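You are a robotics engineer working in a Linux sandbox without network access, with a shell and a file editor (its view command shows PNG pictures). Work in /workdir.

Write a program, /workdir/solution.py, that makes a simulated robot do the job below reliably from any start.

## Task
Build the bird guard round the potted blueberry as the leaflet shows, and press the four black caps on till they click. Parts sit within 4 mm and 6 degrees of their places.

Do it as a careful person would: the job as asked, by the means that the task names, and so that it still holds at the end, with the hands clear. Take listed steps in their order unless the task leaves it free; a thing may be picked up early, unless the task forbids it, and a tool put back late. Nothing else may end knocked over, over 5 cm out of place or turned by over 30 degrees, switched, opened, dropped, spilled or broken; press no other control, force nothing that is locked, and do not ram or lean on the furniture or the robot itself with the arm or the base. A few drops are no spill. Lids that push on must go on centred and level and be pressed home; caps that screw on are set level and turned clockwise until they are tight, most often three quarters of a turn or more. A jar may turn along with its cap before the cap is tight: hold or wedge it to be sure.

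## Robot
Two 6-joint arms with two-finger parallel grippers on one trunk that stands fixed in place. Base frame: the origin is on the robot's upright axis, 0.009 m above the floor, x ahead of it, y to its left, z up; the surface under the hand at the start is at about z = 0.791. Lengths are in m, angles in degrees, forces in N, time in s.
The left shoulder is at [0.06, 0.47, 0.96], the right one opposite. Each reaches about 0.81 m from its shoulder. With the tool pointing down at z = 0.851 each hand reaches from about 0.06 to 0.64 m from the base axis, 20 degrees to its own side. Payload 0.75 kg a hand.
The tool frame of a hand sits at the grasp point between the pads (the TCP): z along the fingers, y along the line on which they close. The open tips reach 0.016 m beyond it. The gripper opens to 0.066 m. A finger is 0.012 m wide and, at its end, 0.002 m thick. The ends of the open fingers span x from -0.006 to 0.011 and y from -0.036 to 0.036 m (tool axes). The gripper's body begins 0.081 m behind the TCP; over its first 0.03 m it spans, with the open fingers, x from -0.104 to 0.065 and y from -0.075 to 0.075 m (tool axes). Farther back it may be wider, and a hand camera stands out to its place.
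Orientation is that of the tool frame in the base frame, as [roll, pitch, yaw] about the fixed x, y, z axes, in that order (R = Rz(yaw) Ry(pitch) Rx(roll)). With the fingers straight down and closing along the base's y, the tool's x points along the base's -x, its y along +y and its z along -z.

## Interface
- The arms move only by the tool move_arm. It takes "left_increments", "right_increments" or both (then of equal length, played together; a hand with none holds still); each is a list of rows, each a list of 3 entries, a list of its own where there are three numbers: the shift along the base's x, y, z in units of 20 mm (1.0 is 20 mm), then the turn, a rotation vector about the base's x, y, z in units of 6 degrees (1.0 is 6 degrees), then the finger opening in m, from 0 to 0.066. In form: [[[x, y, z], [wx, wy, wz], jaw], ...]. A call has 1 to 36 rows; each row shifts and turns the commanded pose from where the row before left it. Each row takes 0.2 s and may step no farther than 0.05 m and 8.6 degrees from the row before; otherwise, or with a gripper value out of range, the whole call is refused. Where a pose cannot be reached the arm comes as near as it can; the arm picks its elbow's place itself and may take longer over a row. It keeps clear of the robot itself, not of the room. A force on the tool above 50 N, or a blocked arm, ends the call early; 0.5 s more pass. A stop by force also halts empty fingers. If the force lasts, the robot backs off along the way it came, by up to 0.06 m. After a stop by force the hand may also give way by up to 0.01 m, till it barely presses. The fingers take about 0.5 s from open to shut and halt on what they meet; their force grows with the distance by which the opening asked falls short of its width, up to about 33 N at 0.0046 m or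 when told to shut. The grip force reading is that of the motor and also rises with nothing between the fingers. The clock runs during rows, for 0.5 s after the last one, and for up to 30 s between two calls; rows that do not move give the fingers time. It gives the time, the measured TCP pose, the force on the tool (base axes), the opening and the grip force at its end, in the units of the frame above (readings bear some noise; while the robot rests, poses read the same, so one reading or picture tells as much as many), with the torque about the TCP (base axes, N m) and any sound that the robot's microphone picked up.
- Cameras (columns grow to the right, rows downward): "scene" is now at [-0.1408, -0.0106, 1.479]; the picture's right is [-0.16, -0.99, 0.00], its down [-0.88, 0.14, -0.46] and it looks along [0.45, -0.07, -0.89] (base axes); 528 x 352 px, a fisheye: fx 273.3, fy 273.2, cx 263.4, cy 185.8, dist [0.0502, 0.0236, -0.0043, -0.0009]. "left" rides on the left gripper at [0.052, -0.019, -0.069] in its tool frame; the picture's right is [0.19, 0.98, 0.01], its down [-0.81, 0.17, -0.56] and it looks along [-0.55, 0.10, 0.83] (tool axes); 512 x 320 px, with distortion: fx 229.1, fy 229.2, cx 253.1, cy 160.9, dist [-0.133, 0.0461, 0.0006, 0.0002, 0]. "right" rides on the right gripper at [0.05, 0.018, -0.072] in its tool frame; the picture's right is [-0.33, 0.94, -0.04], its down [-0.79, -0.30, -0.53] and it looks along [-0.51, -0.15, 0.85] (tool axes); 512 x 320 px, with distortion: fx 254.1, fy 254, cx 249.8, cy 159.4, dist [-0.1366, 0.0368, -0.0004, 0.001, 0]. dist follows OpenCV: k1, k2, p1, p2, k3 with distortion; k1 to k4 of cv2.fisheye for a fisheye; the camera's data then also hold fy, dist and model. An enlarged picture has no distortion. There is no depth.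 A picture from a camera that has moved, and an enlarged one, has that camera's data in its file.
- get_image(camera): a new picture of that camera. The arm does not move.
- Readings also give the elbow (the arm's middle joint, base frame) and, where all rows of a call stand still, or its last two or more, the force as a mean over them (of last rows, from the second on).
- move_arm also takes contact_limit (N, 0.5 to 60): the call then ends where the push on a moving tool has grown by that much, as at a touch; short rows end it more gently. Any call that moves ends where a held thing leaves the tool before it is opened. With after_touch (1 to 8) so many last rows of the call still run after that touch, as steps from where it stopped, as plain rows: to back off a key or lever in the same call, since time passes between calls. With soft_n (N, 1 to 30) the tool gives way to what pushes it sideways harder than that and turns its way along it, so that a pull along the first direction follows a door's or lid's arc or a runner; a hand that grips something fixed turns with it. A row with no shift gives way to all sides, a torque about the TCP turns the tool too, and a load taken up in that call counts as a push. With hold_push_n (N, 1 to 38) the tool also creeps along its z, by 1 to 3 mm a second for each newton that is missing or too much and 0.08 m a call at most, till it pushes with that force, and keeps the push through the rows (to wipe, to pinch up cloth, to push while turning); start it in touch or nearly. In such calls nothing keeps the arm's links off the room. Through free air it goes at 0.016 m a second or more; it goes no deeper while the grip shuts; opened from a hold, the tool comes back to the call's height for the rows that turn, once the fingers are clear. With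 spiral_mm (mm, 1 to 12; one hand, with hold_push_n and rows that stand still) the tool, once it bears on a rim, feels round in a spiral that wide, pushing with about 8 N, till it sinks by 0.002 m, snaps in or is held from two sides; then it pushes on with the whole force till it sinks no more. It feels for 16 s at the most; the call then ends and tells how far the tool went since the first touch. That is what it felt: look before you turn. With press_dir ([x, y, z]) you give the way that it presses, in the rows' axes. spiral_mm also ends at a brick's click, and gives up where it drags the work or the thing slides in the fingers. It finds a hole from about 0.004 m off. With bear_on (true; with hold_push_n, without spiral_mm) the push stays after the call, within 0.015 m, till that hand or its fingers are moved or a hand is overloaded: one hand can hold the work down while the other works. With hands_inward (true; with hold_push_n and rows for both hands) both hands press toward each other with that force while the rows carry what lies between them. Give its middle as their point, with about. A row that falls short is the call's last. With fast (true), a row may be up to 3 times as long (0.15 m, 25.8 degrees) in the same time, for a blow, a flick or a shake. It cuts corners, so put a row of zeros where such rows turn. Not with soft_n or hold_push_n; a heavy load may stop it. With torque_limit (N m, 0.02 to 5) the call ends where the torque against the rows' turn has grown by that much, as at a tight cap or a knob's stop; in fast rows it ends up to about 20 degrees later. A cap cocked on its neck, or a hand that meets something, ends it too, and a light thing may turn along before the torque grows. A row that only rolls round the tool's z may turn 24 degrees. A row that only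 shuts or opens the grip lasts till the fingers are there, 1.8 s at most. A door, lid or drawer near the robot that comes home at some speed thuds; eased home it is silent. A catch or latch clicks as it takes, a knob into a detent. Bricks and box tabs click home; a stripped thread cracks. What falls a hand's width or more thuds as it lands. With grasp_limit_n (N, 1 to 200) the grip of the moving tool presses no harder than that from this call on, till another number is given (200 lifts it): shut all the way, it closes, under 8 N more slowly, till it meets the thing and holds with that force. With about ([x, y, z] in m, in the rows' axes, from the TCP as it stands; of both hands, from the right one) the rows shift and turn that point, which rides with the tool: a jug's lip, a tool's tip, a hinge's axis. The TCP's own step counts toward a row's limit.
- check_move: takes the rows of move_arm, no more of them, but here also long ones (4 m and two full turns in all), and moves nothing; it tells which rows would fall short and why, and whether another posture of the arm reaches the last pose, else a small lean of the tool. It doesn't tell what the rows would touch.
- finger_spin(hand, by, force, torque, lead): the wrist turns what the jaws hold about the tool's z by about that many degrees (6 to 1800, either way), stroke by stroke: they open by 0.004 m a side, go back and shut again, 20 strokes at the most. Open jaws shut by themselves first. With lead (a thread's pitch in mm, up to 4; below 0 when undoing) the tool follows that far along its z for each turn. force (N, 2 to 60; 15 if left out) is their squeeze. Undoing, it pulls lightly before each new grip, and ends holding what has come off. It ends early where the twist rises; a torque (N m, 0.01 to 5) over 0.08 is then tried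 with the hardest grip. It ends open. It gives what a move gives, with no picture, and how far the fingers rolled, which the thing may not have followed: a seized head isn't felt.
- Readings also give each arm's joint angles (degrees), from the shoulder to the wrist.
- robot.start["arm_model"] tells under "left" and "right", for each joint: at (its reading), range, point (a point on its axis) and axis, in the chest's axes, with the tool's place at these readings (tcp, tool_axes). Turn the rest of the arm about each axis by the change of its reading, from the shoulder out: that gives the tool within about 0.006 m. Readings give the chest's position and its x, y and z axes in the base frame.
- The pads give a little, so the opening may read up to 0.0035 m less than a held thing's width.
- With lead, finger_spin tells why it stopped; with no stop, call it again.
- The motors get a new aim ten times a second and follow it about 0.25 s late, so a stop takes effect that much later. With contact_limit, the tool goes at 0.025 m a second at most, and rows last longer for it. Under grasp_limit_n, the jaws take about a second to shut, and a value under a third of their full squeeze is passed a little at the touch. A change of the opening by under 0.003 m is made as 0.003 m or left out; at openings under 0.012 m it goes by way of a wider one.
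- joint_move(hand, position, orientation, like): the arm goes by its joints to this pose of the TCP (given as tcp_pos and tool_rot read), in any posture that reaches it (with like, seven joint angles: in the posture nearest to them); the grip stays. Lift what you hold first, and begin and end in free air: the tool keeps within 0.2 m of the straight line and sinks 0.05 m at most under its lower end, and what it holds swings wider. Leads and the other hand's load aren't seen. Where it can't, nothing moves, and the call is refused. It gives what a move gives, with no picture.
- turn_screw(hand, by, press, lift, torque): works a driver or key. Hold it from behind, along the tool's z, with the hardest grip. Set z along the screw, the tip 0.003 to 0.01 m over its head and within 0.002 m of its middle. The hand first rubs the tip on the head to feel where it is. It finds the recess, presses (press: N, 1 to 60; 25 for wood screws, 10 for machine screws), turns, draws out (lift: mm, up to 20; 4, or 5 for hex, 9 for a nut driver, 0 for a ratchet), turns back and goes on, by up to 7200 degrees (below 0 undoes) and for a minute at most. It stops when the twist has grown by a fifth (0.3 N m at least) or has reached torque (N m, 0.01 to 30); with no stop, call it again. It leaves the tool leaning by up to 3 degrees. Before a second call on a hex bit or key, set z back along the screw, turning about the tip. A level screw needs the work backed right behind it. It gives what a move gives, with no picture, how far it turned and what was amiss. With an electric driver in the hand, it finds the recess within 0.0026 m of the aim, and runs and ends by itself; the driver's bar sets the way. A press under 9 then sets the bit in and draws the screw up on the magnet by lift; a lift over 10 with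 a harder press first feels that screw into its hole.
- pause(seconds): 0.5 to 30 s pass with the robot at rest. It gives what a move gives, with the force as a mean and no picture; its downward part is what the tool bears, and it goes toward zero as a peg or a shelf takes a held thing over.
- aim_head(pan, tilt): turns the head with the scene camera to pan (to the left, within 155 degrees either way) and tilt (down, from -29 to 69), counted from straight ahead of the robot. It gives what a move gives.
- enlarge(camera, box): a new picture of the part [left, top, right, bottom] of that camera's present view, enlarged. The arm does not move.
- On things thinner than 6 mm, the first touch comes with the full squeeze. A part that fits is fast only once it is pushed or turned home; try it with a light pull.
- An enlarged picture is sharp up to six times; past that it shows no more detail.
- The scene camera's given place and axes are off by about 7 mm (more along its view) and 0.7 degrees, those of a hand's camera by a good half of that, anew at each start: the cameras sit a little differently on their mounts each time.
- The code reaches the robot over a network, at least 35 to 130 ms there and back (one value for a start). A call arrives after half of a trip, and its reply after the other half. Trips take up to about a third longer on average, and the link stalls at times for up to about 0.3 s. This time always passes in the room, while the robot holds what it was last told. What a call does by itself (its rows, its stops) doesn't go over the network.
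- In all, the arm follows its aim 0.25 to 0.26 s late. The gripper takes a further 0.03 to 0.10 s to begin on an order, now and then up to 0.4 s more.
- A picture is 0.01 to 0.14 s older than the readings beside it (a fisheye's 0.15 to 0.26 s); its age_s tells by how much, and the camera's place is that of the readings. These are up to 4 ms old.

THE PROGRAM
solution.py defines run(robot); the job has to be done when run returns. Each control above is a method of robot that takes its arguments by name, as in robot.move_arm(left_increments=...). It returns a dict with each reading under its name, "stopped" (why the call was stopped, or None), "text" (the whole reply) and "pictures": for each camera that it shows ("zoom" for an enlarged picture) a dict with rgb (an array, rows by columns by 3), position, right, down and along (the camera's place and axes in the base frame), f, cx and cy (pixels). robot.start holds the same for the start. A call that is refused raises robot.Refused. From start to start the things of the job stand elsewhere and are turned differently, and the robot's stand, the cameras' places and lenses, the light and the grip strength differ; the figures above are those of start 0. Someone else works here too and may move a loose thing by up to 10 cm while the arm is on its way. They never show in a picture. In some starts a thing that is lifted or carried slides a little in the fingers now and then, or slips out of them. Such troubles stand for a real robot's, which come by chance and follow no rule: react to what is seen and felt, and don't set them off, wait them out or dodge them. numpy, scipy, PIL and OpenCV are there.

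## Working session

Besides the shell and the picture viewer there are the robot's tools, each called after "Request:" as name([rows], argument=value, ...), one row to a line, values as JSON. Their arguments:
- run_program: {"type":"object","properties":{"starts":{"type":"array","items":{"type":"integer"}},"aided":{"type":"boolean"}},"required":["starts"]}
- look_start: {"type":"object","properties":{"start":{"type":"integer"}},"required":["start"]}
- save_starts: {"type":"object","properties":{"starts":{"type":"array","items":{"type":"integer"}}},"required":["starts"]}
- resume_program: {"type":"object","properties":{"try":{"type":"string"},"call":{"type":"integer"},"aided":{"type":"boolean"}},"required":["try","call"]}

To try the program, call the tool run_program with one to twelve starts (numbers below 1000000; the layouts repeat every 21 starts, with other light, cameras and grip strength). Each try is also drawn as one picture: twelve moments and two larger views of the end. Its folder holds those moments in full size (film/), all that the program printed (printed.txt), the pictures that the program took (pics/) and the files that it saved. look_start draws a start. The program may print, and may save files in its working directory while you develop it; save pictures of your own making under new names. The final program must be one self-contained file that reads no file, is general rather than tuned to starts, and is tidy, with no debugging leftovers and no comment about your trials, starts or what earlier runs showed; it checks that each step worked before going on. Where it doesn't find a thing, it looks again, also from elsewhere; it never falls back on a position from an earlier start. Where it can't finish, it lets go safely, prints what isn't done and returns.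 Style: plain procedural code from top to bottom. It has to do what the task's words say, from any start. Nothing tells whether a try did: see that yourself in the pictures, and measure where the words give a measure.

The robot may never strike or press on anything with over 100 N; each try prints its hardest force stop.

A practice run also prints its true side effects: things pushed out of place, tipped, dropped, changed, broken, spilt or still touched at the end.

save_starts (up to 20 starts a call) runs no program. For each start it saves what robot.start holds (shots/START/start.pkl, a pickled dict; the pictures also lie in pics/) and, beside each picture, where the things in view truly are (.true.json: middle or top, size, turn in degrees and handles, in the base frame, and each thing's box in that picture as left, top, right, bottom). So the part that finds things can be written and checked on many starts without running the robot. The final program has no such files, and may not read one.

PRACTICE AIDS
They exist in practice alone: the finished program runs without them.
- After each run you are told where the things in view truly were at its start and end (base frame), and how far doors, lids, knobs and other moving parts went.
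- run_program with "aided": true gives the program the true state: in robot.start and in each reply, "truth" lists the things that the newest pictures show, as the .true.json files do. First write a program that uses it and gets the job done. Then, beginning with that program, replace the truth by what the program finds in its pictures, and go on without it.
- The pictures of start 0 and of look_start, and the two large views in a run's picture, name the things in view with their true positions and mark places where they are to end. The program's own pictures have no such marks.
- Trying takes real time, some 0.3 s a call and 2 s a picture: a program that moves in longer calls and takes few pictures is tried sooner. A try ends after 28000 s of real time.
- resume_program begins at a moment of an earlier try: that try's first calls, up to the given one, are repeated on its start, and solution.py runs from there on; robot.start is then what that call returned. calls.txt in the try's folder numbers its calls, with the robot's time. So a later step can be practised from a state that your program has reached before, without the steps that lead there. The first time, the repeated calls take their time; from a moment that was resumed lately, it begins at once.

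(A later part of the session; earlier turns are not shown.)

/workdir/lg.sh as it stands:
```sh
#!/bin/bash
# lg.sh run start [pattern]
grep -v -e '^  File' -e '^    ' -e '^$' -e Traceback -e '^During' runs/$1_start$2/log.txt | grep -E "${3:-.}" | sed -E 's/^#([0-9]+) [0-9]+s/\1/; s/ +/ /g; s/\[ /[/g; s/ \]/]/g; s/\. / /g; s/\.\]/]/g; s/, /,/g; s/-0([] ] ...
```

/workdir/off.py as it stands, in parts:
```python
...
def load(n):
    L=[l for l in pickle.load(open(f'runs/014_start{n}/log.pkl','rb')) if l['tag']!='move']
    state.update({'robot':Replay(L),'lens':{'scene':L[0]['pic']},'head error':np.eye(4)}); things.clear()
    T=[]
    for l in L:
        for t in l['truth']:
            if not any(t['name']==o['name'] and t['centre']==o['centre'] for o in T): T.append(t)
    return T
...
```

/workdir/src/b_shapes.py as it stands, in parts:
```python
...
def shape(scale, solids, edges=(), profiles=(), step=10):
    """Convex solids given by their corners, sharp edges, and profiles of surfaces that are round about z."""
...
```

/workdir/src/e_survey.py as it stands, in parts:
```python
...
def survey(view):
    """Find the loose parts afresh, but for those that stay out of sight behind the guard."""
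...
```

Request:
run_program(starts=[214,223,224,225,226,227,228,229,230,231,232,233], aided=true)

```text
start 214: the program ran to its end; ended at 1090 s after 678 calls; force stops 0; side effects: none; picture: runs/040_start214/film.png
truly, at the start (base frame, m): grooved post middle [0.601, 0.34, 0.91], turned 90.0 degrees; mesh panel middle [0.608, 0.223, 0.886], turned -90.0 degrees; grooved post middle [0.53, 0.34, 0.91], turned 90.0 degrees; mesh panel middle [0.559, 0.223, 0.886], turned -90.0 degrees; grooved post middle [0.459, 0.34, 0.91], turned -86.0 degrees; mesh panel middle [0.51, 0.222, 0.886], turned -90.0 degrees; grooved post middle [0.388, 0.339, 0.91], turned 90.0 degrees; mesh panel middle [0.458, 0.222, 0.886], turned -90.0 degrees; little saucer middle [0.39, -0.112, 0.824], turned -90.0 degrees; potted blueberry middle [0.389, -0.221, 0.89], turned -90.0 degrees; mesh roof middle [0.542, -0.221, 0.831], turned -90.0 degrees; bird scarer middle [0.56, -0.097, 0.852], turned -90.0 degrees; post cap middle [0.458, 0.406, 0.814], turned -61.0 degrees; post cap middle [0.754, 0.34, 0.815], turned 21.0 degrees; post cap middle [0.369, 0.381, 0.814], turned -7.0 degrees; guard board middle [0.489, 0.025, 0.819], turned -90.0 degrees
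truly, at the end (base frame, m): grooved post middle [0.415, 0.099, 0.916], turned -172.0 degrees; mesh panel middle [0.425, 0.03, 0.918], turned -82.0 degrees; mesh panel middle [0.567, 0.051, 0.918], turned -82.0 degrees; grooved post middle [0.436, -0.041, 0.916], turned -82.0 degrees; mesh panel middle [0.506, -0.03, 0.918], turned -171.0 degrees; grooved post middle [0.577, -0.02, 0.916], turned -82.0 degrees; mesh panel middle [0.486, 0.11, 0.918], turned 8.0 degrees; little saucer middle [0.496, 0.04, 0.829], turned 8.0 degrees; potted blueberry middle [0.495, 0.04, 0.9], turned -41.0 degrees; mesh roof middle [0.498, 0.039, 1.007], turned 9.0 degrees; bird scarer middle [0.498, 0.039, 1.034], turned -83.0 degrees; post cap middle [0.577, -0.02, 1.013], turned 119.0 degrees; post cap middle [0.436, -0.041, 1.013], turned 149.0 degrees; post cap middle [0.415, 0.099, 1.013], turned 98.0 degrees; post cap middle [0.556, 0.12, 1.013], turned 122.0 degrees
Setback: the left hand missed the saucer.
The bird guard is built, and all four caps have clicked.

start 223: the program ran to its end; ended at 1125 s after 728 calls; force stops 0; side effects: none; picture: runs/040_start223/film.png
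truly, at the start (base frame, m): grooved post middle [0.606, 0.208, 0.902], turned 84.0 degrees; mesh panel middle [0.601, 0.093, 0.878], turned -96.0 degrees; grooved post middle [0.537, 0.215, 0.902], turned 84.0 degrees; mesh panel middle [0.553, 0.098, 0.878], turned -96.0 degrees; grooved post middle [0.467, 0.222, 0.902], turned 84.0 degrees; mesh panel middle [0.505, 0.103, 0.878], turned -96.0 degrees; grooved post middle [0.398, 0.229, 0.902], turned 84.0 degrees; mesh panel middle [0.458, 0.107, 0.878], turned -96.0 degrees; little saucer middle [0.354, -0.211, 0.817], turned -96.0 degrees; potted blueberry middle [0.335, -0.394, 0.882], turned -59.0 degrees; mesh roof middle [0.491, -0.332, 0.824], turned -96.0 degrees; bird scarer middle [0.522, -0.214, 0.844], turned -96.0 degrees; post cap middle [0.408, 0.057, 0.82], turned 159.0 degrees; post cap middle [0.454, 0.292, 0.808], turned 107.0 degrees; post cap middle [0.314, 0.177, 0.808], turned -96.0 degrees; post cap middle [0.721, 0.022, 0.808], turned -72.0 degrees
truly, at the end (base frame, m): grooved post middle [0.419, -0.01, 0.908], turned 77.0 degrees; mesh panel middle [0.403, -0.078, 0.909], turned -103.0 degrees; grooved post middle [0.388, -0.146, 0.908], turned -13.0 degrees; mesh panel middle [0.539, -0.108, 0.909], turned -103.0 degrees; grooved post middle [0.524, -0.176, 0.908], turned -13.0 degrees; mesh panel middle [0.455, -0.16, 0.909], turned 167.0 degrees; grooved post middle [0.555, -0.04, 0.908], turned 77.0 degrees; mesh panel middle [0.488, -0.025, 0.909], turned -12.0 degrees; little saucer middle [0.472, -0.094, 0.823], turned -10.0 degrees; potted blueberry middle [0.471, -0.093, 0.891], turned 8.0 degrees; mesh roof middle [0.473, -0.095, 0.997], turned -13.0 degrees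; bird scarer middle [0.473, -0.095, 1.023], turned -103.0 degrees; post cap middle [0.388, -0.146, 1.002], turned 134.0 degrees; post cap middle [0.524, -0.176, 1.002], turned 107.0 degrees; post cap middle [0.555, -0.04, 1.002], turned 143.0 degrees; post cap middle [0.419, -0.01, 1.002], turned 179.0 degrees
The bird guard is built, and all four caps have clicked.

start 224: the program ran to its end; ended at 1147 s after 759 calls; force stops 0; side effects: none; picture: runs/040_start224/film.png
truly, at the start (base frame, m): grooved post middle [0.618, 0.21, 0.917], turned 90.0 degrees; mesh panel middle [0.624, 0.091, 0.892], turned -90.0 degrees; grooved post middle [0.546, 0.21, 0.917], turned 90.0 degrees; mesh panel middle [0.575, 0.091, 0.892], turned -90.0 degrees; grooved post middle [0.474, 0.211, 0.917], turned 90.0 degrees; mesh panel middle [0.525, 0.092, 0.892], turned -90.0 degrees; grooved post middle [0.402, 0.211, 0.917], turned 90.0 degrees; mesh panel middle [0.475, 0.092, 0.892], turned -90.0 degrees; little saucer middle [0.4, -0.246, 0.83], turned -90.0 degrees; potted blueberry middle [0.398, -0.355, 0.897], turned -90.0 degrees; mesh roof middle [0.553, -0.357, 0.837], turned -90.0 degrees; bird scarer middle [0.573, -0.232, 0.858], turned -90.0 degrees; post cap middle [0.384, 0.037, 0.833], turned 65.0 degrees; post cap middle [0.307, 0.02, 0.82], turned 58.0 degrees; post cap middle [0.366, 0.326, 0.821], turned 147.0 degrees; guard board middle [0.501, -0.107, 0.825], turned -90.0 degrees
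truly, at the end (base frame, m): grooved post middle [0.472, -0.011, 0.923], turned 66.0 degrees; mesh panel middle [0.444, -0.076, 0.925], turned -114.0 degrees; grooved post middle [0.414, -0.143, 0.923], turned 66.0 degrees; mesh panel middle [0.574, -0.135, 0.925], turned -114.0 degrees; grooved post middle [0.546, -0.201, 0.923], turned -24.0 degrees; mesh panel middle [0.479, -0.171, 0.925], turned 156.0 degrees; grooved post middle [0.604, -0.069, 0.923], turned -24.0 degrees; mesh panel middle [0.538, -0.041, 0.925], turned -24.0 degrees; little saucer middle [0.509, -0.106, 0.835], turned -8.0 degrees; potted blueberry middle [0.508, -0.107, 0.907], turned -44.0 degrees; mesh roof middle [0.51, -0.106, 1.015], turned -114.0 degrees; bird scarer middle [0.51, -0.105, 1.042], turned -116.0 degrees; post cap middle [0.604, -0.069, 1.021], turned -112.0 degrees; post cap middle [0.472, -0.011, 1.021], turned -164.0 degrees; post cap middle [0.546, -0.201, 1.021], turned 31.0 degrees; post cap middle [0.414, -0.143, 1.021], turned 67.0 degrees
truly, parts that move: small spray bottle trigger turns from 0 (shut) to 20 (open) degrees: -0 at the start, -0 to -0 on the way, -0 at the end
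The bird guard is built, and all four caps have clicked.

start 225: the program ran to its end; ended at 995 s after 599 calls; force stops 0; side effects: none; picture: runs/040_start225/film.png
truly, at the start (base frame, m): grooved post middle [0.526, 0.231, 0.902], turned 86.0 degrees; mesh panel middle [0.532, 0.109, 0.877], turned -91.0 degrees; grooved post middle [0.453, 0.232, 0.902], turned 89.0 degrees; mesh panel middle [0.481, 0.11, 0.877], turned -91.0 degrees; grooved post middle [0.379, 0.233, 0.902], turned 89.0 degrees; mesh panel middle [0.43, 0.111, 0.877], turned -91.0 degrees; grooved post middle [0.306, 0.233, 0.902], turned 89.0 degrees; mesh panel middle [0.379, 0.111, 0.877], turned -91.0 degrees; little saucer middle [0.3, -0.233, 0.812], turned -91.0 degrees; potted blueberry middle [0.29, -0.41, 0.881], turned -119.0 degrees; mesh roof middle [0.455, -0.348, 0.82], turned -91.0 degrees; bird scarer middle [0.476, -0.221, 0.841], turned -91.0 degrees; post cap middle [0.262, 0.031, 0.816], turned 57.0 degrees; post cap middle [0.537, 0.298, 0.803], turned -130.0 degrees; post cap middle [0.326, 0.036, 0.816], turned 79.0 degrees; post cap middle [0.221, -0.023, 0.803], turned 92.0 degrees
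truly, at the end (base frame, m): grooved post middle [0.371, -0.019, 0.908], turned 179.0 degrees; grooved post middle [0.369, -0.166, 0.908], turned -1.0 degrees; mesh panel middle [0.37, -0.092, 0.91], turned -91.0 degrees; grooved post middle [0.516, -0.167, 0.908], turned -1.0 degrees; mesh panel middle [0.517, -0.095, 0.91], turned -91.0 degrees; mesh panel middle [0.442, -0.166, 0.91], turned 179.0 degrees; little saucer middle [0.444, -0.092, 0.818], turned -113.0 degrees; potted blueberry middle [0.443, -0.092, 0.891], turned -49.0 degrees; mesh roof middle [0.444, -0.095, 1.002], turned -1.0 degrees; bird scarer middle [0.444, -0.095, 1.029], turned -94.0 degrees; post cap middle [0.518, -0.021, 1.008], turned 101.0 degrees; post cap middle [0.369, -0.166, 1.008], turned 141.0 degrees; post cap middle [0.371, -0.019, 1.008], turned 158.0 degrees; post cap middle [0.516, -0.167, 1.008], turned 128.0 degrees; small spray bottle trigger middle [0.549, -0.608, 0.971], turned to -0.0 degrees (shut 0.0, open 20.0)
truly, parts that move: small spray bottle trigger turns from 0 (shut) to 20 (open) degrees: -0 at the start, -0 to -0 on the way, -0 at the end
The bird guard is built, and all four caps have clicked.

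start 226: the simulator could not run this start; take another

start 227: the simulator could not run this start; take another

start 228: the program ran to its end; ended at 934 s after 585 calls; force stops 0; side effects: guard cap is still touched; picture: runs/040_start228/film.png
truly, at the start (base frame, m): grooved post middle [0.553, 0.229, 0.913], turned 91.0 degrees; mesh panel middle [0.559, 0.112, 0.889], turned -89.0 degrees; grooved post middle [0.482, 0.228, 0.913], turned 91.0 degrees; mesh panel middle [0.51, 0.111, 0.889], turned -89.0 degrees; grooved post middle [0.411, 0.226, 0.913], turned 91.0 degrees; mesh panel middle [0.46, 0.11, 0.889], turned -89.0 degrees; grooved post middle [0.34, 0.224, 0.913], turned 91.0 degrees; mesh panel middle [0.411, 0.109, 0.889], turned -89.0 degrees; little saucer middle [0.301, 0.029, 0.827], turned 50.0 degrees; potted blueberry middle [0.353, -0.335, 0.893], turned -89.0 degrees; mesh roof middle [0.506, -0.331, 0.834], turned -89.0 degrees; bird scarer middle [0.521, -0.208, 0.855], turned -89.0 degrees; post cap middle [0.399, 0.308, 0.818], turned 117.0 degrees; post cap middle [0.299, 0.233, 0.83], turned -40.0 degrees; post cap middle [0.268, -0.058, 0.818], turned -170.0 degrees; post cap middle [0.615, 0.069, 0.818], turned 93.0 degrees
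truly, at the end (base frame, m): grooved post middle [0.529, -0.174, 0.919], turned 91.0 degrees; mesh panel middle [0.458, -0.033, 0.921], turned -179.0 degrees; grooved post middle [0.386, -0.034, 0.919], turned 1.0 degrees; mesh panel middle [0.387, -0.106, 0.921], turned -89.0 degrees; grooved post middle [0.388, -0.176, 0.919], turned 1.0 degrees; mesh panel middle [0.529, -0.102, 0.921], turned -89.0 degrees; grooved post middle [0.528, -0.032, 0.919], turned 1.0 degrees; mesh panel middle [0.458, -0.175, 0.921], turned -179.0 degrees; little saucer middle [0.458, -0.104, 0.832], turned 60.0 degrees; potted blueberry middle [0.458, -0.102, 0.903], turned -38.0 degrees; mesh roof middle [0.459, -0.103, 1.01], turned -89.0 degrees; bird scarer middle [0.521, -0.21, 0.855], turned -89.0 degrees; post cap middle [0.39, -0.173, 1.152], turned 121.0 degrees; post cap middle [0.528, -0.032, 1.016], turned 110.0 degrees; post cap middle [0.529, -0.174, 1.016], turned -98.0 degrees; post cap middle [0.615, 0.069, 0.818], turned 93.0 degrees
Setback: the cap has turned in the fingers.
Setback: no hand can take the cap to its place.
Setback: no hand can take the cap to its place.
Setback: no hand can take the cap to its place.
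Setback: no hand can take the cap to its place.
Setback: no hand can take the cap to its place.
Setback: no hand can take the cap to its place.
Setback: no hand can take the cap to its place.
FAILED RuntimeError('too many')

start 229: the program ran to its end; ended at 1014 s after 646 calls; force stops 0; side effects: none; picture: runs/040_start229/film.png
truly, at the start (base frame, m): grooved post middle [0.57, 0.325, 0.918], turned 89.0 degrees; mesh panel middle [0.575, 0.205, 0.892], turned -91.0 degrees; grooved post middle [0.497, 0.327, 0.918], turned 175.0 degrees; mesh panel middle [0.522, 0.206, 0.892], turned -91.0 degrees; grooved post middle [0.424, 0.328, 0.918], turned 89.0 degrees; mesh panel middle [0.471, 0.207, 0.892], turned -91.0 degrees; grooved post middle [0.352, 0.329, 0.918], turned 89.0 degrees; mesh panel middle [0.424, 0.208, 0.892], turned -91.0 degrees; little saucer middle [0.343, -0.133, 0.829], turned -91.0 degrees; potted blueberry middle [0.321, -0.314, 0.897], turned -131.0 degrees; mesh roof middle [0.497, -0.247, 0.836], turned -91.0 degrees; bird scarer middle [0.518, -0.122, 0.858], turned -91.0 degrees; post cap middle [0.305, 0.08, 0.832], turned 112.0 degrees; post cap middle [0.411, 0.39, 0.819], turned -125.0 degrees; post cap middle [0.634, 0.29, 0.819], turned 63.0 degrees; post cap middle [0.267, 0.007, 0.819], turned 177.0 degrees
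truly, at the end (base frame, m): grooved post middle [0.524, 0.102, 0.923], turned 98.0 degrees; mesh panel middle [0.534, 0.032, 0.925], turned -81.0 degrees; grooved post middle [0.544, -0.042, 0.923], turned -172.0 degrees; mesh panel middle [0.473, -0.052, 0.925], turned -172.0 degrees; grooved post middle [0.4, -0.062, 0.923], turned 98.0 degrees; mesh panel middle [0.453, 0.092, 0.925], turned 8.0 degrees; grooved post middle [0.38, 0.082, 0.923], turned -172.0 degrees; mesh panel middle [0.389, 0.009, 0.925], turned -82.0 degrees; little saucer middle [0.462, 0.022, 0.835], turned -152.0 degrees; potted blueberry middle [0.46, 0.02, 0.906], turned -73.0 degrees; mesh roof middle [0.464, 0.019, 1.017], turned 8.0 degrees; bird scarer middle [0.464, 0.019, 1.044], turned -83.0 degrees; post cap middle [0.524, 0.102, 1.023], turned 98.0 degrees; post cap middle [0.4, -0.062, 1.023], turned 168.0 degrees; post cap middle [0.38, 0.082, 1.023], turned 110.0 degrees; post cap middle [0.544, -0.042, 1.023], turned -164.0 degrees
truly, parts that move: small spray bottle trigger turns from 0 (shut) to 20 (open) degrees: -0 at the start, -0 to -0 on the way, -0 at the end
Setback: no hand can take the cap to its place.
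The bird guard is built, and all four caps have clicked.

start 230: the program ran to its end; ended at 1159 s after 697 calls; force stops 0; side effects: none; picture: runs/040_start230/film.png
truly, at the start (base frame, m): grooved post middle [0.605, 0.151, 0.898], turned -91.0 degrees; mesh panel middle [0.599, 0.035, 0.874], turned -95.0 degrees; grooved post middle [0.535, 0.156, 0.898], turned 85.0 degrees; mesh panel middle [0.554, 0.039, 0.874], turned -95.0 degrees; grooved post middle [0.466, 0.161, 0.898], turned 85.0 degrees; mesh panel middle [0.494, 0.034, 0.874], turned -97.0 degrees; grooved post middle [0.396, 0.167, 0.898], turned 85.0 degrees; mesh panel middle [0.458, 0.046, 0.874], turned -95.0 degrees; little saucer middle [0.361, -0.275, 0.813], turned -95.0 degrees; potted blueberry middle [0.352, -0.381, 0.878], turned -95.0 degrees; mesh roof middle [0.501, -0.394, 0.82], turned -95.0 degrees; bird scarer middle [0.529, -0.275, 0.84], turned -95.0 degrees; post cap middle [0.594, 0.189, 0.804], turned -160.0 degrees; post cap middle [0.539, 0.245, 0.804], turned -118.0 degrees; post cap middle [0.31, -0.015, 0.804], turned 177.0 degrees; post cap middle [0.412, 0.011, 0.816], turned -127.0 degrees
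truly, at the end (base frame, m): grooved post middle [0.442, -0.077, 0.903], turned -94.0 degrees; mesh panel middle [0.438, -0.147, 0.905], turned -95.0 degrees; grooved post middle [0.431, -0.216, 0.903], turned -5.0 degrees; mesh panel middle [0.512, -0.082, 0.905], turned 175.0 degrees; grooved post middle [0.57, -0.227, 0.903], turned -94.0 degrees; mesh panel middle [0.577, -0.157, 0.905], turned -94.0 degrees; grooved post middle [0.581, -0.088, 0.903], turned -5.0 degrees; mesh panel middle [0.501, -0.221, 0.905], turned 175.0 degrees; little saucer middle [0.507, -0.152, 0.818], turned 19.0 degrees; potted blueberry middle [0.506, -0.152, 0.887], turned -39.0 degrees; mesh roof middle [0.506, -0.151, 0.993], turned -5.0 degrees; bird scarer middle [0.506, -0.151, 1.019], turned -93.0 degrees; post cap middle [0.442, -0.077, 0.999], turned -75.0 degrees; post cap middle [0.581, -0.088, 0.999], turned 150.0 degrees; post cap middle [0.431, -0.216, 0.999], turned 140.0 degrees; post cap middle [0.57, -0.227, 0.999], turned -106.0 degrees
Setback: the right arm was stopped (stopped in row 6 (right hand): the held thing left the tool; the commanded pose is now the measured one).
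The bird guard is built, and all four caps have clicked.

start 231: the program ran to its end; ended at 1155 s after 721 calls; force stops 0; side effects: none; picture: runs/040_start231/film.png
truly, at the start (base frame, m): grooved post middle [0.589, 0.303, 0.899], turned 94.0 degrees; mesh panel middle [0.601, 0.186, 0.874], turned -86.0 degrees; grooved post middle [0.519, 0.298, 0.899], turned 94.0 degrees; mesh panel middle [0.552, 0.183, 0.874], turned -86.0 degrees; grooved post middle [0.448, 0.293, 0.899], turned 94.0 degrees; mesh panel middle [0.506, 0.18, 0.874], turned -86.0 degrees; grooved post middle [0.377, 0.288, 0.899], turned 94.0 degrees; mesh panel middle [0.439, 0.162, 0.874], turned -73.0 degrees; little saucer middle [0.41, -0.162, 0.812], turned -86.0 degrees; potted blueberry middle [0.416, -0.27, 0.879], turned -86.0 degrees; mesh roof middle [0.568, -0.259, 0.82], turned -86.0 degrees; bird scarer middle [0.578, -0.135, 0.84], turned -86.0 degrees; post cap middle [0.392, 0.055, 0.815], turned -99.0 degrees; post cap middle [0.332, 0.322, 0.803], turned -53.0 degrees; post cap middle [0.404, 0.376, 0.803], turned -104.0 degrees; post cap middle [0.3, 0.167, 0.803], turned 112.0 degrees
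truly, at the end (base frame, m): grooved post middle [0.549, 0.058, 0.905], turned 110.0 degrees; mesh panel middle [0.572, -0.008, 0.906], turned -70.0 degrees; grooved post middle [0.416, 0.011, 0.905], turned 110.0 degrees; mesh panel middle [0.531, -0.098, 0.906], turned -160.0 degrees; grooved post middle [0.463, -0.123, 0.905], turned 20.0 degrees; mesh panel middle [0.482, 0.035, 0.906], turned -160.0 degrees; grooved post middle [0.597, -0.075, 0.905], turned -70.0 degrees; mesh panel middle [0.44, -0.057, 0.906], turned -70.0 degrees; little saucer middle [0.507, -0.032, 0.818], turned -33.0 degrees; potted blueberry middle [0.504, -0.032, 0.888], turned -36.0 degrees; mesh roof middle [0.505, -0.031, 0.995], turned -70.0 degrees; bird scarer middle [0.505, -0.03, 1.022], turned -131.0 degrees; post cap middle [0.597, -0.075, 1.001], turned 99.0 degrees; post cap middle [0.416, 0.011, 1.001], turned 69.0 degrees; post cap middle [0.463, -0.123, 1.001], turned 158.0 degrees; post cap middle [0.549, 0.058, 1.001], turned 150.0 degrees
The bird guard is built, and all four caps have clicked.

start 232: the program ran to its end; ended at 1096 s after 674 calls; force stops 0; side effects: none; picture: runs/040_start232/film.png
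truly, at the start (base frame, m): grooved post middle [0.557, 0.333, 0.908], turned -179.0 degrees; mesh panel middle [0.57, 0.213, 0.883], turned -85.0 degrees; grooved post middle [0.484, 0.327, 0.908], turned 95.0 degrees; mesh panel middle [0.519, 0.209, 0.883], turned -85.0 degrees; grooved post middle [0.411, 0.322, 0.908], turned 95.0 degrees; mesh panel middle [0.469, 0.205, 0.883], turned -85.0 degrees; grooved post middle [0.338, 0.316, 0.908], turned 95.0 degrees; mesh panel middle [0.418, 0.201, 0.883], turned -85.0 degrees; little saucer middle [0.376, -0.149, 0.819], turned -85.0 degrees; potted blueberry middle [0.383, -0.26, 0.887], turned -85.0 degrees; mesh roof middle [0.54, -0.248, 0.826], turned -85.0 degrees; bird scarer middle [0.55, -0.12, 0.848], turned -85.0 degrees; post cap middle [0.289, 0.04, 0.809], turned -142.0 degrees; post cap middle [0.339, 0.129, 0.822], turned 147.0 degrees; post cap middle [0.297, 0.286, 0.822], turned -160.0 degrees; post cap middle [0.651, 0.148, 0.809], turned -127.0 degrees
truly, at the end (base frame, m): grooved post middle [0.53, 0.108, 0.914], turned -167.0 degrees; mesh panel middle [0.546, 0.037, 0.916], turned -77.0 degrees; grooved post middle [0.42, -0.067, 0.914], turned 103.0 degrees; mesh panel middle [0.492, -0.051, 0.916], turned -167.0 degrees; grooved post middle [0.563, -0.035, 0.914], turned 13.0 degrees; mesh panel middle [0.459, 0.093, 0.916], turned 13.0 degrees; grooved post middle [0.387, 0.075, 0.914], turned -167.0 degrees; mesh panel middle [0.404, 0.004, 0.916], turned -77.0 degrees; little saucer middle [0.474, 0.02, 0.824], turned 150.0 degrees; potted blueberry middle [0.475, 0.019, 0.897], turned -22.0 degrees; mesh roof middle [0.474, 0.02, 1.008], turned 13.0 degrees; bird scarer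 middle [0.474, 0.02, 1.035], turned -77.0 degrees; post cap middle [0.563, -0.035, 1.014], turned -89.0 degrees; post cap middle [0.53, 0.108, 1.014], turned 84.0 degrees; post cap middle [0.42, -0.067, 1.014], turned 173.0 degrees; post cap middle [0.387, 0.075, 1.014], turned -142.0 degrees
The bird guard is built, and all four caps have clicked.

start 233: the program ran to its end; ended at 894 s after 632 calls; force stops 0; side effects: guard cap is still touched; picture: runs/040_start233/film.png
truly, at the start (base frame, m): grooved post middle [0.523, 0.187, 0.908], turned 91.0 degrees; mesh panel middle [0.532, 0.069, 0.883], turned -89.0 degrees; grooved post middle [0.451, 0.186, 0.908], turned -90.0 degrees; mesh panel middle [0.482, 0.068, 0.883], turned -89.0 degrees; grooved post middle [0.379, 0.185, 0.908], turned 91.0 degrees; mesh panel middle [0.433, 0.067, 0.883], turned -89.0 degrees; grooved post middle [0.308, 0.184, 0.908], turned -2.0 degrees; mesh panel middle [0.383, 0.067, 0.883], turned -89.0 degrees; little saucer middle [0.314, -0.273, 0.82], turned -89.0 degrees; potted blueberry middle [0.314, -0.383, 0.887], turned -89.0 degrees; mesh roof middle [0.469, -0.381, 0.827], turned -89.0 degrees; bird scarer middle [0.486, -0.256, 0.848], turned -89.0 degrees; post cap middle [0.218, 0.226, 0.81], turned 104.0 degrees; post cap middle [0.324, 0.227, 0.811], turned -44.0 degrees; post cap middle [0.311, 0.061, 0.823], turned -120.0 degrees; post cap middle [0.22, 0.036, 0.815], turned -174.0 degrees
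truly, at the end (base frame, m): grooved post middle [0.38, -0.205, 0.914], turned 91.0 degrees; mesh panel middle [0.379, -0.132, 0.916], turned -89.0 degrees; grooved post middle [0.378, -0.061, 0.914], turned -179.0 degrees; grooved post middle [0.524, -0.203, 0.914], turned 91.0 degrees; mesh panel middle [0.524, -0.13, 0.916], turned -89.0 degrees; grooved post middle [0.522, -0.059, 0.914], turned -89.0 degrees; mesh panel middle [0.454, -0.203, 0.916], turned -179.0 degrees; little saucer middle [0.452, -0.132, 0.826], turned 132.0 degrees; potted blueberry middle [0.45, -0.132, 0.897], turned -29.0 degrees; mesh roof middle [0.452, -0.131, 1.006], turned -89.0 degrees; bird scarer middle [0.486, -0.256, 0.848], turned -89.0 degrees; post cap middle [0.218, 0.226, 0.81], turned 105.0 degrees; post cap middle [0.324, 0.227, 0.811], turned -44.0 degrees; post cap middle [0.313, 0.06, 0.823], turned -61.0 degrees; post cap middle [0.522, -0.059, 1.106], turned 26.0 degrees; guard base middle [0.451, -0.132, 0.827], turned -89.0 degrees
Setback: the cap does not go into its place.
Setback: the cap has turned in the fingers.
Setback: the cap has turned in the fingers.
Setback: the cap has turned in the fingers.
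Setback: no hand can take the cap to its place.
Setback: no hand can take the cap to its place.
Setback: no hand can take the cap to its place.
Setback: no hand can take the cap to its place.
FAILED RuntimeError('too many')
```

```bash
cd /workdir && W=170 ./lg.sh 040 228 | tail -24; echo; W=170 ./lg.sh 040 233 | awk '/step 11/{p=1} p' | grep -v "^[0-9]* match cap.*\] $"
```

```text
509 to seat [0.4 0.6 -7.9 0.1 -0.2 0] base [-0.2 -0.1 0 0] err [-0.7 -0.9 0.3] lean 0.2/1
517 CKPT bear_down wall 1491 cpu 157
518 !! None ['heard: snap']
518 press [0.5 0.4 -1.6 -0.2 0 0.3] [3.0,3.2,12.1] 2
519 press [0.4 0.3 -1.3 -0.3 -0.1 0.2] [5.5,4.5,0.4] 2
520 CKPT step 13 ('cap',) wall 1503 cpu 157
520 plan left seat 0.6 grip [-8.6 0 27.7] t75 [[28,26,100,-5,65,32],[72,44,57,-79,32,86]]
523 match cap sl 0.67 [0.9 0.5 -1.1 0 -0.8 -0.5] err [1.9 -1 0.5] lean 82.2/84
526 took left cap True width 24.0 33.5 [0.8 1 0.1 -0.3 0 0.2]
527 plan left seat 0.2 grip [-7.8 1 27.8] t75 [[72,44,56,-79,32,86]]
527 CKPT seat_part wall 1521 cpu 160
533 match cap lr 0.49 [-31.8 12.4 6.7 16.9 56.5 -0.2] 
533 to seat [31.4 -13.4 -36.5 -18.3 -58.2 0] base [0.1 0 0 0] err [-19.8 7.4 -5.5] lean 61.0/1
533 SETBACK the cap has turned in the fingers ['advance','carry_on','seat_part','line_up']
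541 SETBACK no hand can take the cap to its place ['advance','carry_on','plan']
548 SETBACK no hand can take the cap to its place ['advance','carry_on','plan']
555 SETBACK no hand can take the cap to its place ['advance','carry_on','plan']
561 SETBACK no hand can take the cap to its place ['advance','carry_on','plan']
567 SETBACK no hand can take the cap to its place ['advance','carry_on','plan']
573 SETBACK no hand can take the cap to its place ['advance','carry_on','plan']
579 SETBACK no hand can take the cap to its place ['advance','carry_on','plan']
585 SETBACK no hand can take the cap to its place ['advance','carry_on','plan']
<run_path>.Setback: no hand can take the cap to its place
RuntimeError: too many

486 CKPT step 11 ('cap',) wall 1236 cpu 125
486 plan right seat 0.1 grip [-2.5 0 32] t35 [[60,38,86,43,52,-96],[41,31,57,0,56,0]]
489 match cap sr 0.46 [3.1 1 0.3 1.9 -8.3 0] err [6.3 1.2 2.2] lean 8.3/146
493 took right cap True width 23.6 20.9 [0.6 0 -1.8 0.1 -0.1 -0.2]
494 plan right seat 0.2 grip [-1.8 0 30.2] t35 [[41,32,57,0,56,1]]
494 CKPT seat_part wall 1263 cpu 133
501 to seat [-0.4 -2.6 -29.6 0.1 -0.1 0] base [-0.1 0 0 0] err [10.1 2.3 3.2] lean 0.1/158
508 to seat [0.5 -0.1 -19.5 -0.5 -0.2 0] base [0 0 0 0] err [9.4 1.8 4.1] lean 0.5/159
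513 to seat [1.3 0.8 -26.4 0.7 -1.3 0] base [0.3 0 0 0] err [8.9 2 4] lean 1.4/157
520 to seat [0.3 0 -19.4 -1.3 1.2 0] base [-0.2 0.1 0 0] err [9.1 1.5 3.1] lean 1.8/160
525 to seat [1.4 0.3 -22.2 0.4 -0.8 0] base [0.5 -0.1 0 0] err [9.8 2.5 3.8] lean 0.9/158
534 to seat [0.2 -2.2 -19.6 -0.5 0.7 0] base [-0.6 0 0 -0.1] err [8.7 2.1 3.3] lean 0.8/160
539 to seat [-0.1 -2.1 -25.6 0.2 -0.5 0] base [0 -0.2 0 -0.1] err [9.1 2.7 3.3] lean 0.5/159
547 to seat [2.2 -1.2 -19.2 0.3 0 0] base [0 0.1 0 0.1] err [9.6 2.2 3.9] lean 0.3/160
551 to seat [2.5 -0.9 -26.6 1 -0.8 0] base [0 0 0 0] err [9.4 3 3.3] lean 1.3/159
558 to seat [-0.7 -0.2 -19.5 -1.5 1.7 0] base [0 0.1 0 0] err [8.9 1.8 3.2] lean 2.3/162
559 SETBACK the cap does not go into its place ['advance','carry_on','seat_part']
567 plan right seat 0.0 grip [-3.8 -0.4 27.4] t37 [[44,30,61,-10,52,16]]
567 CKPT seat_part wall 1465 cpu 156
572 to seat [-2 6 -28.7 20.9 2.8 0] base [0.4 0.1 0 0] err [8.7 2.6 3.3] lean 21.1/159
572 SETBACK the cap has turned in the fingers ['advance','carry_on','seat_part','line_up']
580 plan right seat 0.9 grip [-5.7 -4.8 25.9] t49 [[28,39,51,46,69,-45]]
580 CKPT seat_part wall 1505 cpu 160
586 to seat [1.7 0.2 -27.1 11 -4.7 0] base [0.9 0.1 0 0] err [9.5 3.5 3.4] lean 12.0/163
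586 SETBACK the cap has turned in the fingers ['advance','carry_on','seat_part','line_up']
594 plan right seat 1.6 grip [-9 -3.9 24.8] t61 [[57,40,56,-61,69,107]]
594 CKPT seat_part wall 1547 cpu 165
599 to seat [-1.5 1.1 -33.7 25.1 23.5 0] base [0.2 0.1 0 -0.1] err [3.4 7.1 3.5] lean 34.3/168
599 SETBACK the cap has turned in the fingers ['advance','carry_on','seat_part','line_up']
607 SETBACK no hand can take the cap to its place ['advance','carry_on','plan']
614 SETBACK no hand can take the cap to its place ['advance','carry_on','plan']
620 SETBACK no hand can take the cap to its place ['advance','carry_on','plan']
626 SETBACK no hand can take the cap to its place ['advance','carry_on','plan']
632 SETBACK no hand can take the cap to its place ['advance','carry_on','plan']
<run_path>.Setback: no hand can take the cap to its place
RuntimeError: too many
```

```bash
cd /workdir && for d in runs/02[5-8]_* runs/037_* runs/040_*; do [ -f $d/log.txt ] && grep -B2 "SETBACK the cap has turned" $d/log.txt | grep -v "SETBACK\|^--" | sed -E 's/.*match cap ([a-z]+ [0-9.]+).*/\1/; s/#([0-9]+).*err/\1 err/' | paste - - | sed "s/^/${d:5} /" ; done | tr -s ' '; python3 - <<'EOF'
import cv2,numpy as np,glob
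fs=['040_start228/o/0533_cap','040_start233/o/0489_cap','040_start233/o/0501_cap']
ims=[cv2.imread('runs/'+f+'.jpg') for f in fs]
W=max(i.shape[1] for i in ims)
cv2.imwrite('v/m.png',np.vstack([np.pad(i,((0,4),(0,W-i.shape[1]),(0,0))) for i in ims]))
EOF
```

```text
025_start70 slr 0.67	500 err [ 1.8 -3.9 -0.8] lean 15.6/15
025_start74 slr 0.77	502 err [ 0.9 1.3 -0.3] lean 11.2/11
025_start79 slr 0.73	510 err [-1.5 3.5 -1. ] lean 17.3/16
027_start98 slr 0.83	542 err [4.4 1.1 0.1] lean 45.5/45
037_start202 slr 0.77	543 err [ 0.1 -5.6 -0.8] lean 17.7/19
037_start222 lr 0.76	577 err [-3.6 -2.2 -0.9] lean 15.1/13
040_start228 lr 0.49	533 err [-19.8 7.4 -5.5] lean 61.0/1
040_start233 lr 0.60	572 err [8.7 2.6 3.3] lean 21.1/159
040_start233 slr 0.57	586 err [9.5 3.5 3.4] lean 12.0/163
040_start233 lr 0.61	599 err [3.4 7.1 3.5] lean 34.3/168
```

View /workdir/v/m.png

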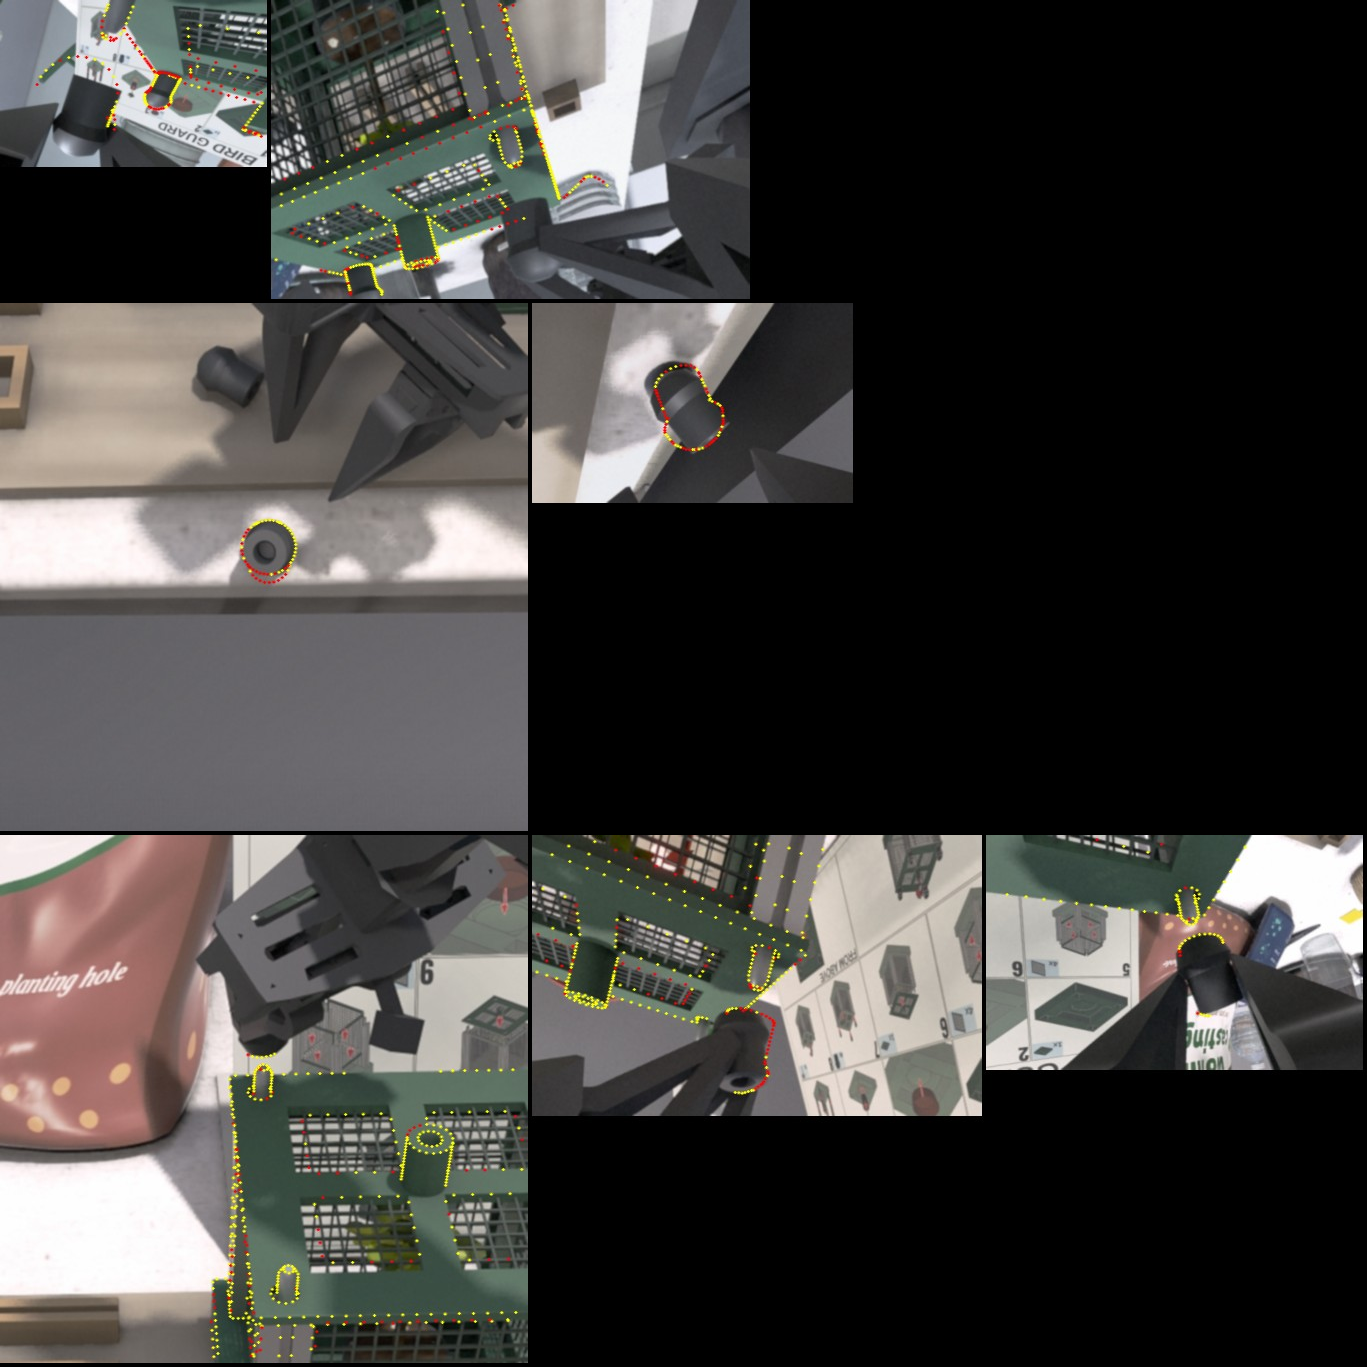

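```bash
cd /workdir && sed -n '/^def outline/,$p' src/c_vision.py; python3 - <<'EOF'
import glob,json,collections,pickle
c=collections.Counter()
for d in glob.glob('shots/*'):
    seen=set()
    for f in glob.glob(d+'/pics/*.true.json'):
        J=json.load(open(f)); J=J if isinstance(J,list) else next(v for v in J.values() if isinstance(v,list))
        for t in J:
            if isinstance(t,dict) and t.get('name')=='post cap' and str(t.get('centre')) not in seen: seen.add(str(t.get('centre'))); c[t.get('tilt')]+=1
print(len(glob.glob('shots/*')),sorted(c.items(),key=lambda x:x[0] or 0))
c=collections.Counter()
for d in glob.glob('runs/0[2-4]*'):
    f=sorted(glob.glob(d+'/o/*survey.pkl'))[:1]
    if f and int(f[0].split('/')[-1][:4])<110:
        T=pickle.load(open(f[0],'rb'))[3]
        for k,t in {str(t['centre']):t for t in T if t['name']=='post cap'}.items(): c[t.get('tilt')]+=1
print(sorted(c.items(),key=lambda x:x[0] or 0))
EOF
```

```text
def outline(view, kind, pose, blockers=()):
    """The visible edge samples of a thing: their points and directions in its own frame."""
    eye, target = view['eye'][:3, 3], {'kind': kind, 'pose': pose}
    edges = np.vstack([shapes[kind]['edges']]
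                      + [e for profile in shapes[kind]['profiles'] for e in contour(profile, apply(inv(pose), eye))])
    if kind == 'post' and lean(pose) > 45:  # its ends, seen edge on, must not outweigh its sides
        edges = edges[(np.abs(edges[:, 3 + Z]) > 0.5) | (np.arange(len(edges)) % 5 == 0)]
    return edges[~hidden(eye, apply(pose, edges[:, :3]), [target, *blockers], target)]


def draw_edges(view, pose, edges):
    """Where edge samples fall in a view, their normals there, and which of them lie inside it."""
    points = apply(pose, edges[:, :3])
    pixels = project(view, points)
    normals = unit(project(view, apply(pose, edges[:, :3] + 1e-4 * edges[:, 3:])) - pixels)[:, ::-1] * [1, -1]
    return pixels, normals, framed(view, points)


# ---------------------------------------------------------------- matching shapes to pictures

def edge_field(view, blur):
    """Per pixel, the edges' direction nearby as a doubled angle; of length 1 where it is clear."""
    if 'edges' not in view:
        image = np.log(view['image'])
        gx, gy = cv2.Scharr(image, -1, 1, 0) / 32, cv2.Scharr(image, -1, 0, 1) / 32
        mean = np.full(3, 1 / 3, np.float32)
        field = np.dstack([(gx * gx - gy * gy) @ mean, 2 * (gx * gy) @ mean, (gx * gx + gy * gy) @ mean])
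        floor = max(0.012 ** 2, 6 * np.percentile(field[::3, ::3, 2], 35))
        view['edges'] = field / (field[..., 2:] + np.float32(3 * floor))
    if blur not in view:
        field = cv2.GaussianBlur(view['edges'], (0, 0), blur)
        view[blur] = field[..., :2] / (field[..., 2:] * 0.8 + 0.2)
    return view[blur]


def agreement(view, field, edges, pose, poses):
    """Summed over the edge samples, how well they lie on the field's edges, for poses turned about like pose."""
    _, n, _ = draw_edges(view, pose, edges)
    doubled = np.float32([n[:, X] ** 2 - n[:, Y] ** 2, 2 * n[:, X] * n[:, Y]]).T.ravel()
    points = np.float32(np.c_[edges[:, :3], np.ones(len(edges))].T)
    sums = []
    for part in np.array_split(poses, len(poses) // 2000 + 1):
        P = (np.float32(projection(view) @ part).reshape(-1, 4) @ points).reshape(len(part), 3, -1)
        depth = np.maximum(P[:, Z], 1e-3)
        found = cv2.remap(field, P[:, X] / depth, P[:, Y] / depth, cv2.INTER_LINEAR)
        sums.append(found.reshape(len(part), -1) @ doubled)
    return np.concatenate(sums)


def rate(views, kind, poses, blur, blockers):
    """The mean agreement for each of several poses near the first one."""
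    total, count = np.zeros(len(poses)), 0
    for view in views:
        edges = outline(view, kind, poses[0], blockers)
        edges = edges[draw_edges(view, poses[0], edges)[2]]
        if len(edges):
            total += agreement(view, edge_field(view, blur), edges, poses[0], poses)
            count += len(edges)
    return total / max(count, 25)


def scatter(poses, freedom, about, count):
    """The poses, followed by random ones near them; each row of freedom is a typical step about that point."""
    steps = chance.normal(size=(count, len(freedom))) @ freedom
    moves = shift(*(about + steps[:, :3]).T)
    moves[:, :3, :3] = Rotation.from_rotvec(steps[:, 3:]).as_matrix()
    return np.concatenate([poses, moves @ shift(*-about) @ poses[np.arange(count) % len(poses)]])


def home_in(views, kind, pose, freedom, blockers, about):
    """The pose that agrees best with the views, by a random search from coarse to fine."""
    poses = pose[None]
    for size, blur, count, keep in ((1, 3, 1500, 40), (0.3, 2, 1000, 25), (0.12, 1, 700, 8), (0.04, 1, 300, 1)):
        poses = scatter(poses, size * freedom, about, count)
        poses = poses[np.argsort(-rate(views, kind, poses, blur, blockers))[:keep]]
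    return poses[0]


def nearest_edges(view, pixels, normals, reach):
    """Along each normal: the offset to the likeliest edge within reach, and its weight."""
    offsets = span(reach + 1.5, 0.5)
    colours = 0
    for along in range(-2, 3):
        middles = pixels + along * normals[:, ::-1] * [1, -1]
        colours = colours + colours_at(view, middles[:, None] + normals[:, None] * offsets[:, None])
    slope = np.sqrt((((colours[:, 2:] - colours[:, :-2]) / colours.mean(1, keepdims=True)) ** 2).mean(2))
    a, b, c = slope[:, :-2], slope[:, 1:-1], slope[:, 2:]
    peak = (b >= a) & (b > c) & (b > 0.012)
    where = np.where(peak, offsets[2:-2] + 0.25 * (a - c) / np.minimum(a - 2 * b + c, -1e-9), 0)
    weight = np.minimum(b / 0.06, 1) * peak
    best = np.arange(len(pixels)), (weight * np.exp(-1.4 * (where / reach) ** 2)).argmax(1)
    return where[best], weight[best]


def edge_equations(view, thing, blockers, reach):
    """For the thing's visible edge samples: place, pixels moved per metre, offset to the edge seen, and weight."""
    edges = outline(view, thing['kind'], thing['pose'], without(blockers, thing))
    pixels, normals, inside = draw_edges(view, thing['pose'], edges)
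    points, pixels, normals = apply(thing['pose'], edges[inside, :3]), pixels[inside], normals[inside]
    M = projection(view)
    slope = (normals @ M[:2, :3] - (normals * pixels).sum(1)[:, None] * M[Z, :3]) / apply(M, points)[:, 2:]
    return points, slope, *(nearest_edges(view, pixels, normals, reach) if len(points) else ([], []))


def fit(views, groups, blockers, reaches=(3, 2, 2), expected=None):
    """Move rigid groups of things onto their edges. Each group comes with its typical steps, each view with its play.

    The steps count from where the groups are, or for the first from the pose in which it was expected."""
    sizes = [len(freedom) for _, freedom in groups] + [6] * len(views)
    slots = [slice(end - n, end) for n, end in zip(sizes, np.cumsum(sizes))]
    total = np.zeros(sum(sizes))
    if expected is not None:
        total[slots[0]] = between(expected, groups[0][0][0]['pose']) @ np.linalg.pinv(groups[0][1])
    for reach in reaches:
        equations = [(np.zeros((0, len(total))), [], [])]
        for view, view_slot in zip(views, slots[len(groups):]):
            for (group, freedom), slot in zip(groups, slots):
                for thing in group[:1] + [t for t in group[1:] if t['kind'] in ('post', 'roof')]:
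                    points, slope, miss, weight = edge_equations(view, thing, blockers, reach)
                    J = np.zeros((len(points), len(total)))
                    J[:, slot] = np.c_[slope, np.cross(points - group[0]['pose'][:3, 3], slope)] @ freedom.T
                    J[:, view_slot] = -np.c_[slope, np.cross(points - view['eye'][:3, 3], slope)] * view['play']
                    equations.append((J, miss, weight))
        J, miss, weight = (np.concatenate(column) for column in zip(*equations))
        step = np.zeros(len(total))
        for width in np.geomspace(reach / 1.5, max(0.7, reach / 5), 6):
            w = 0.3 * weight / (1 + ((J @ step - miss) / width) ** 2) ** 2
            step = np.linalg.solve(J.T @ (J * w[:, None]) + np.eye(len(total)), J.T @ (w * miss) - total)
        total += step
        for (group, freedom), slot in zip(groups, slots):
            move_group(group, nudge(group[0]['pose'], step[slot] @ freedom))
        for view, slot in zip(views, slots[len(groups):]):
            view['eye'] = nudge(view['eye'], step[slot] * view['play'])


def best_of(matches):
    return max(matches, key=lambda pose_and_score: pose_and_score[1])


def best_match(views, kind, guesses, freedom, blockers, about=None):
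    """Search round each guess; give the best pose, and its agreement with the views from about 0 to 1."""
    results = []
    for guess in guesses:
        pivot = apply(guess, shapes[kind]['middle']) if about is None else about
        steps = freedom + np.c_[np.cross(freedom[:, 3:], guess[:3, 3] - pivot), np.zeros((len(freedom), 3))]
        for start, favour in ((home_in(views, kind, guess, freedom, blockers, pivot), 0), (guess, 0.02)):
            thing, copies = {'kind': kind, 'pose': start}, [dict(view) for view in views]
            fit(copies, [([thing], steps)], blockers, expected=guess)
            results.append((thing['pose'], rate(copies, kind, thing['pose'][None], 1, blockers)[0] + favour))
    return best_of(results)


def leeway(sideways, upward, tilt, yaw):
    """Typical steps of a standing thing, from mm and degrees."""
    return np.diag(np.r_[np.array([sideways, sideways, upward]) / 1000, np.radians([tilt, tilt, yaw])])
44 [(0, 3), (60, 1), (61, 1), (78, 1), (82, 1), (83, 3), (84, 147), (180, 1)]
[(0, 9), (59, 1), (76, 1), (78, 2), (82, 5), (83, 14), (84, 354), (126, 2), (146, 1), (180, 2)]
```

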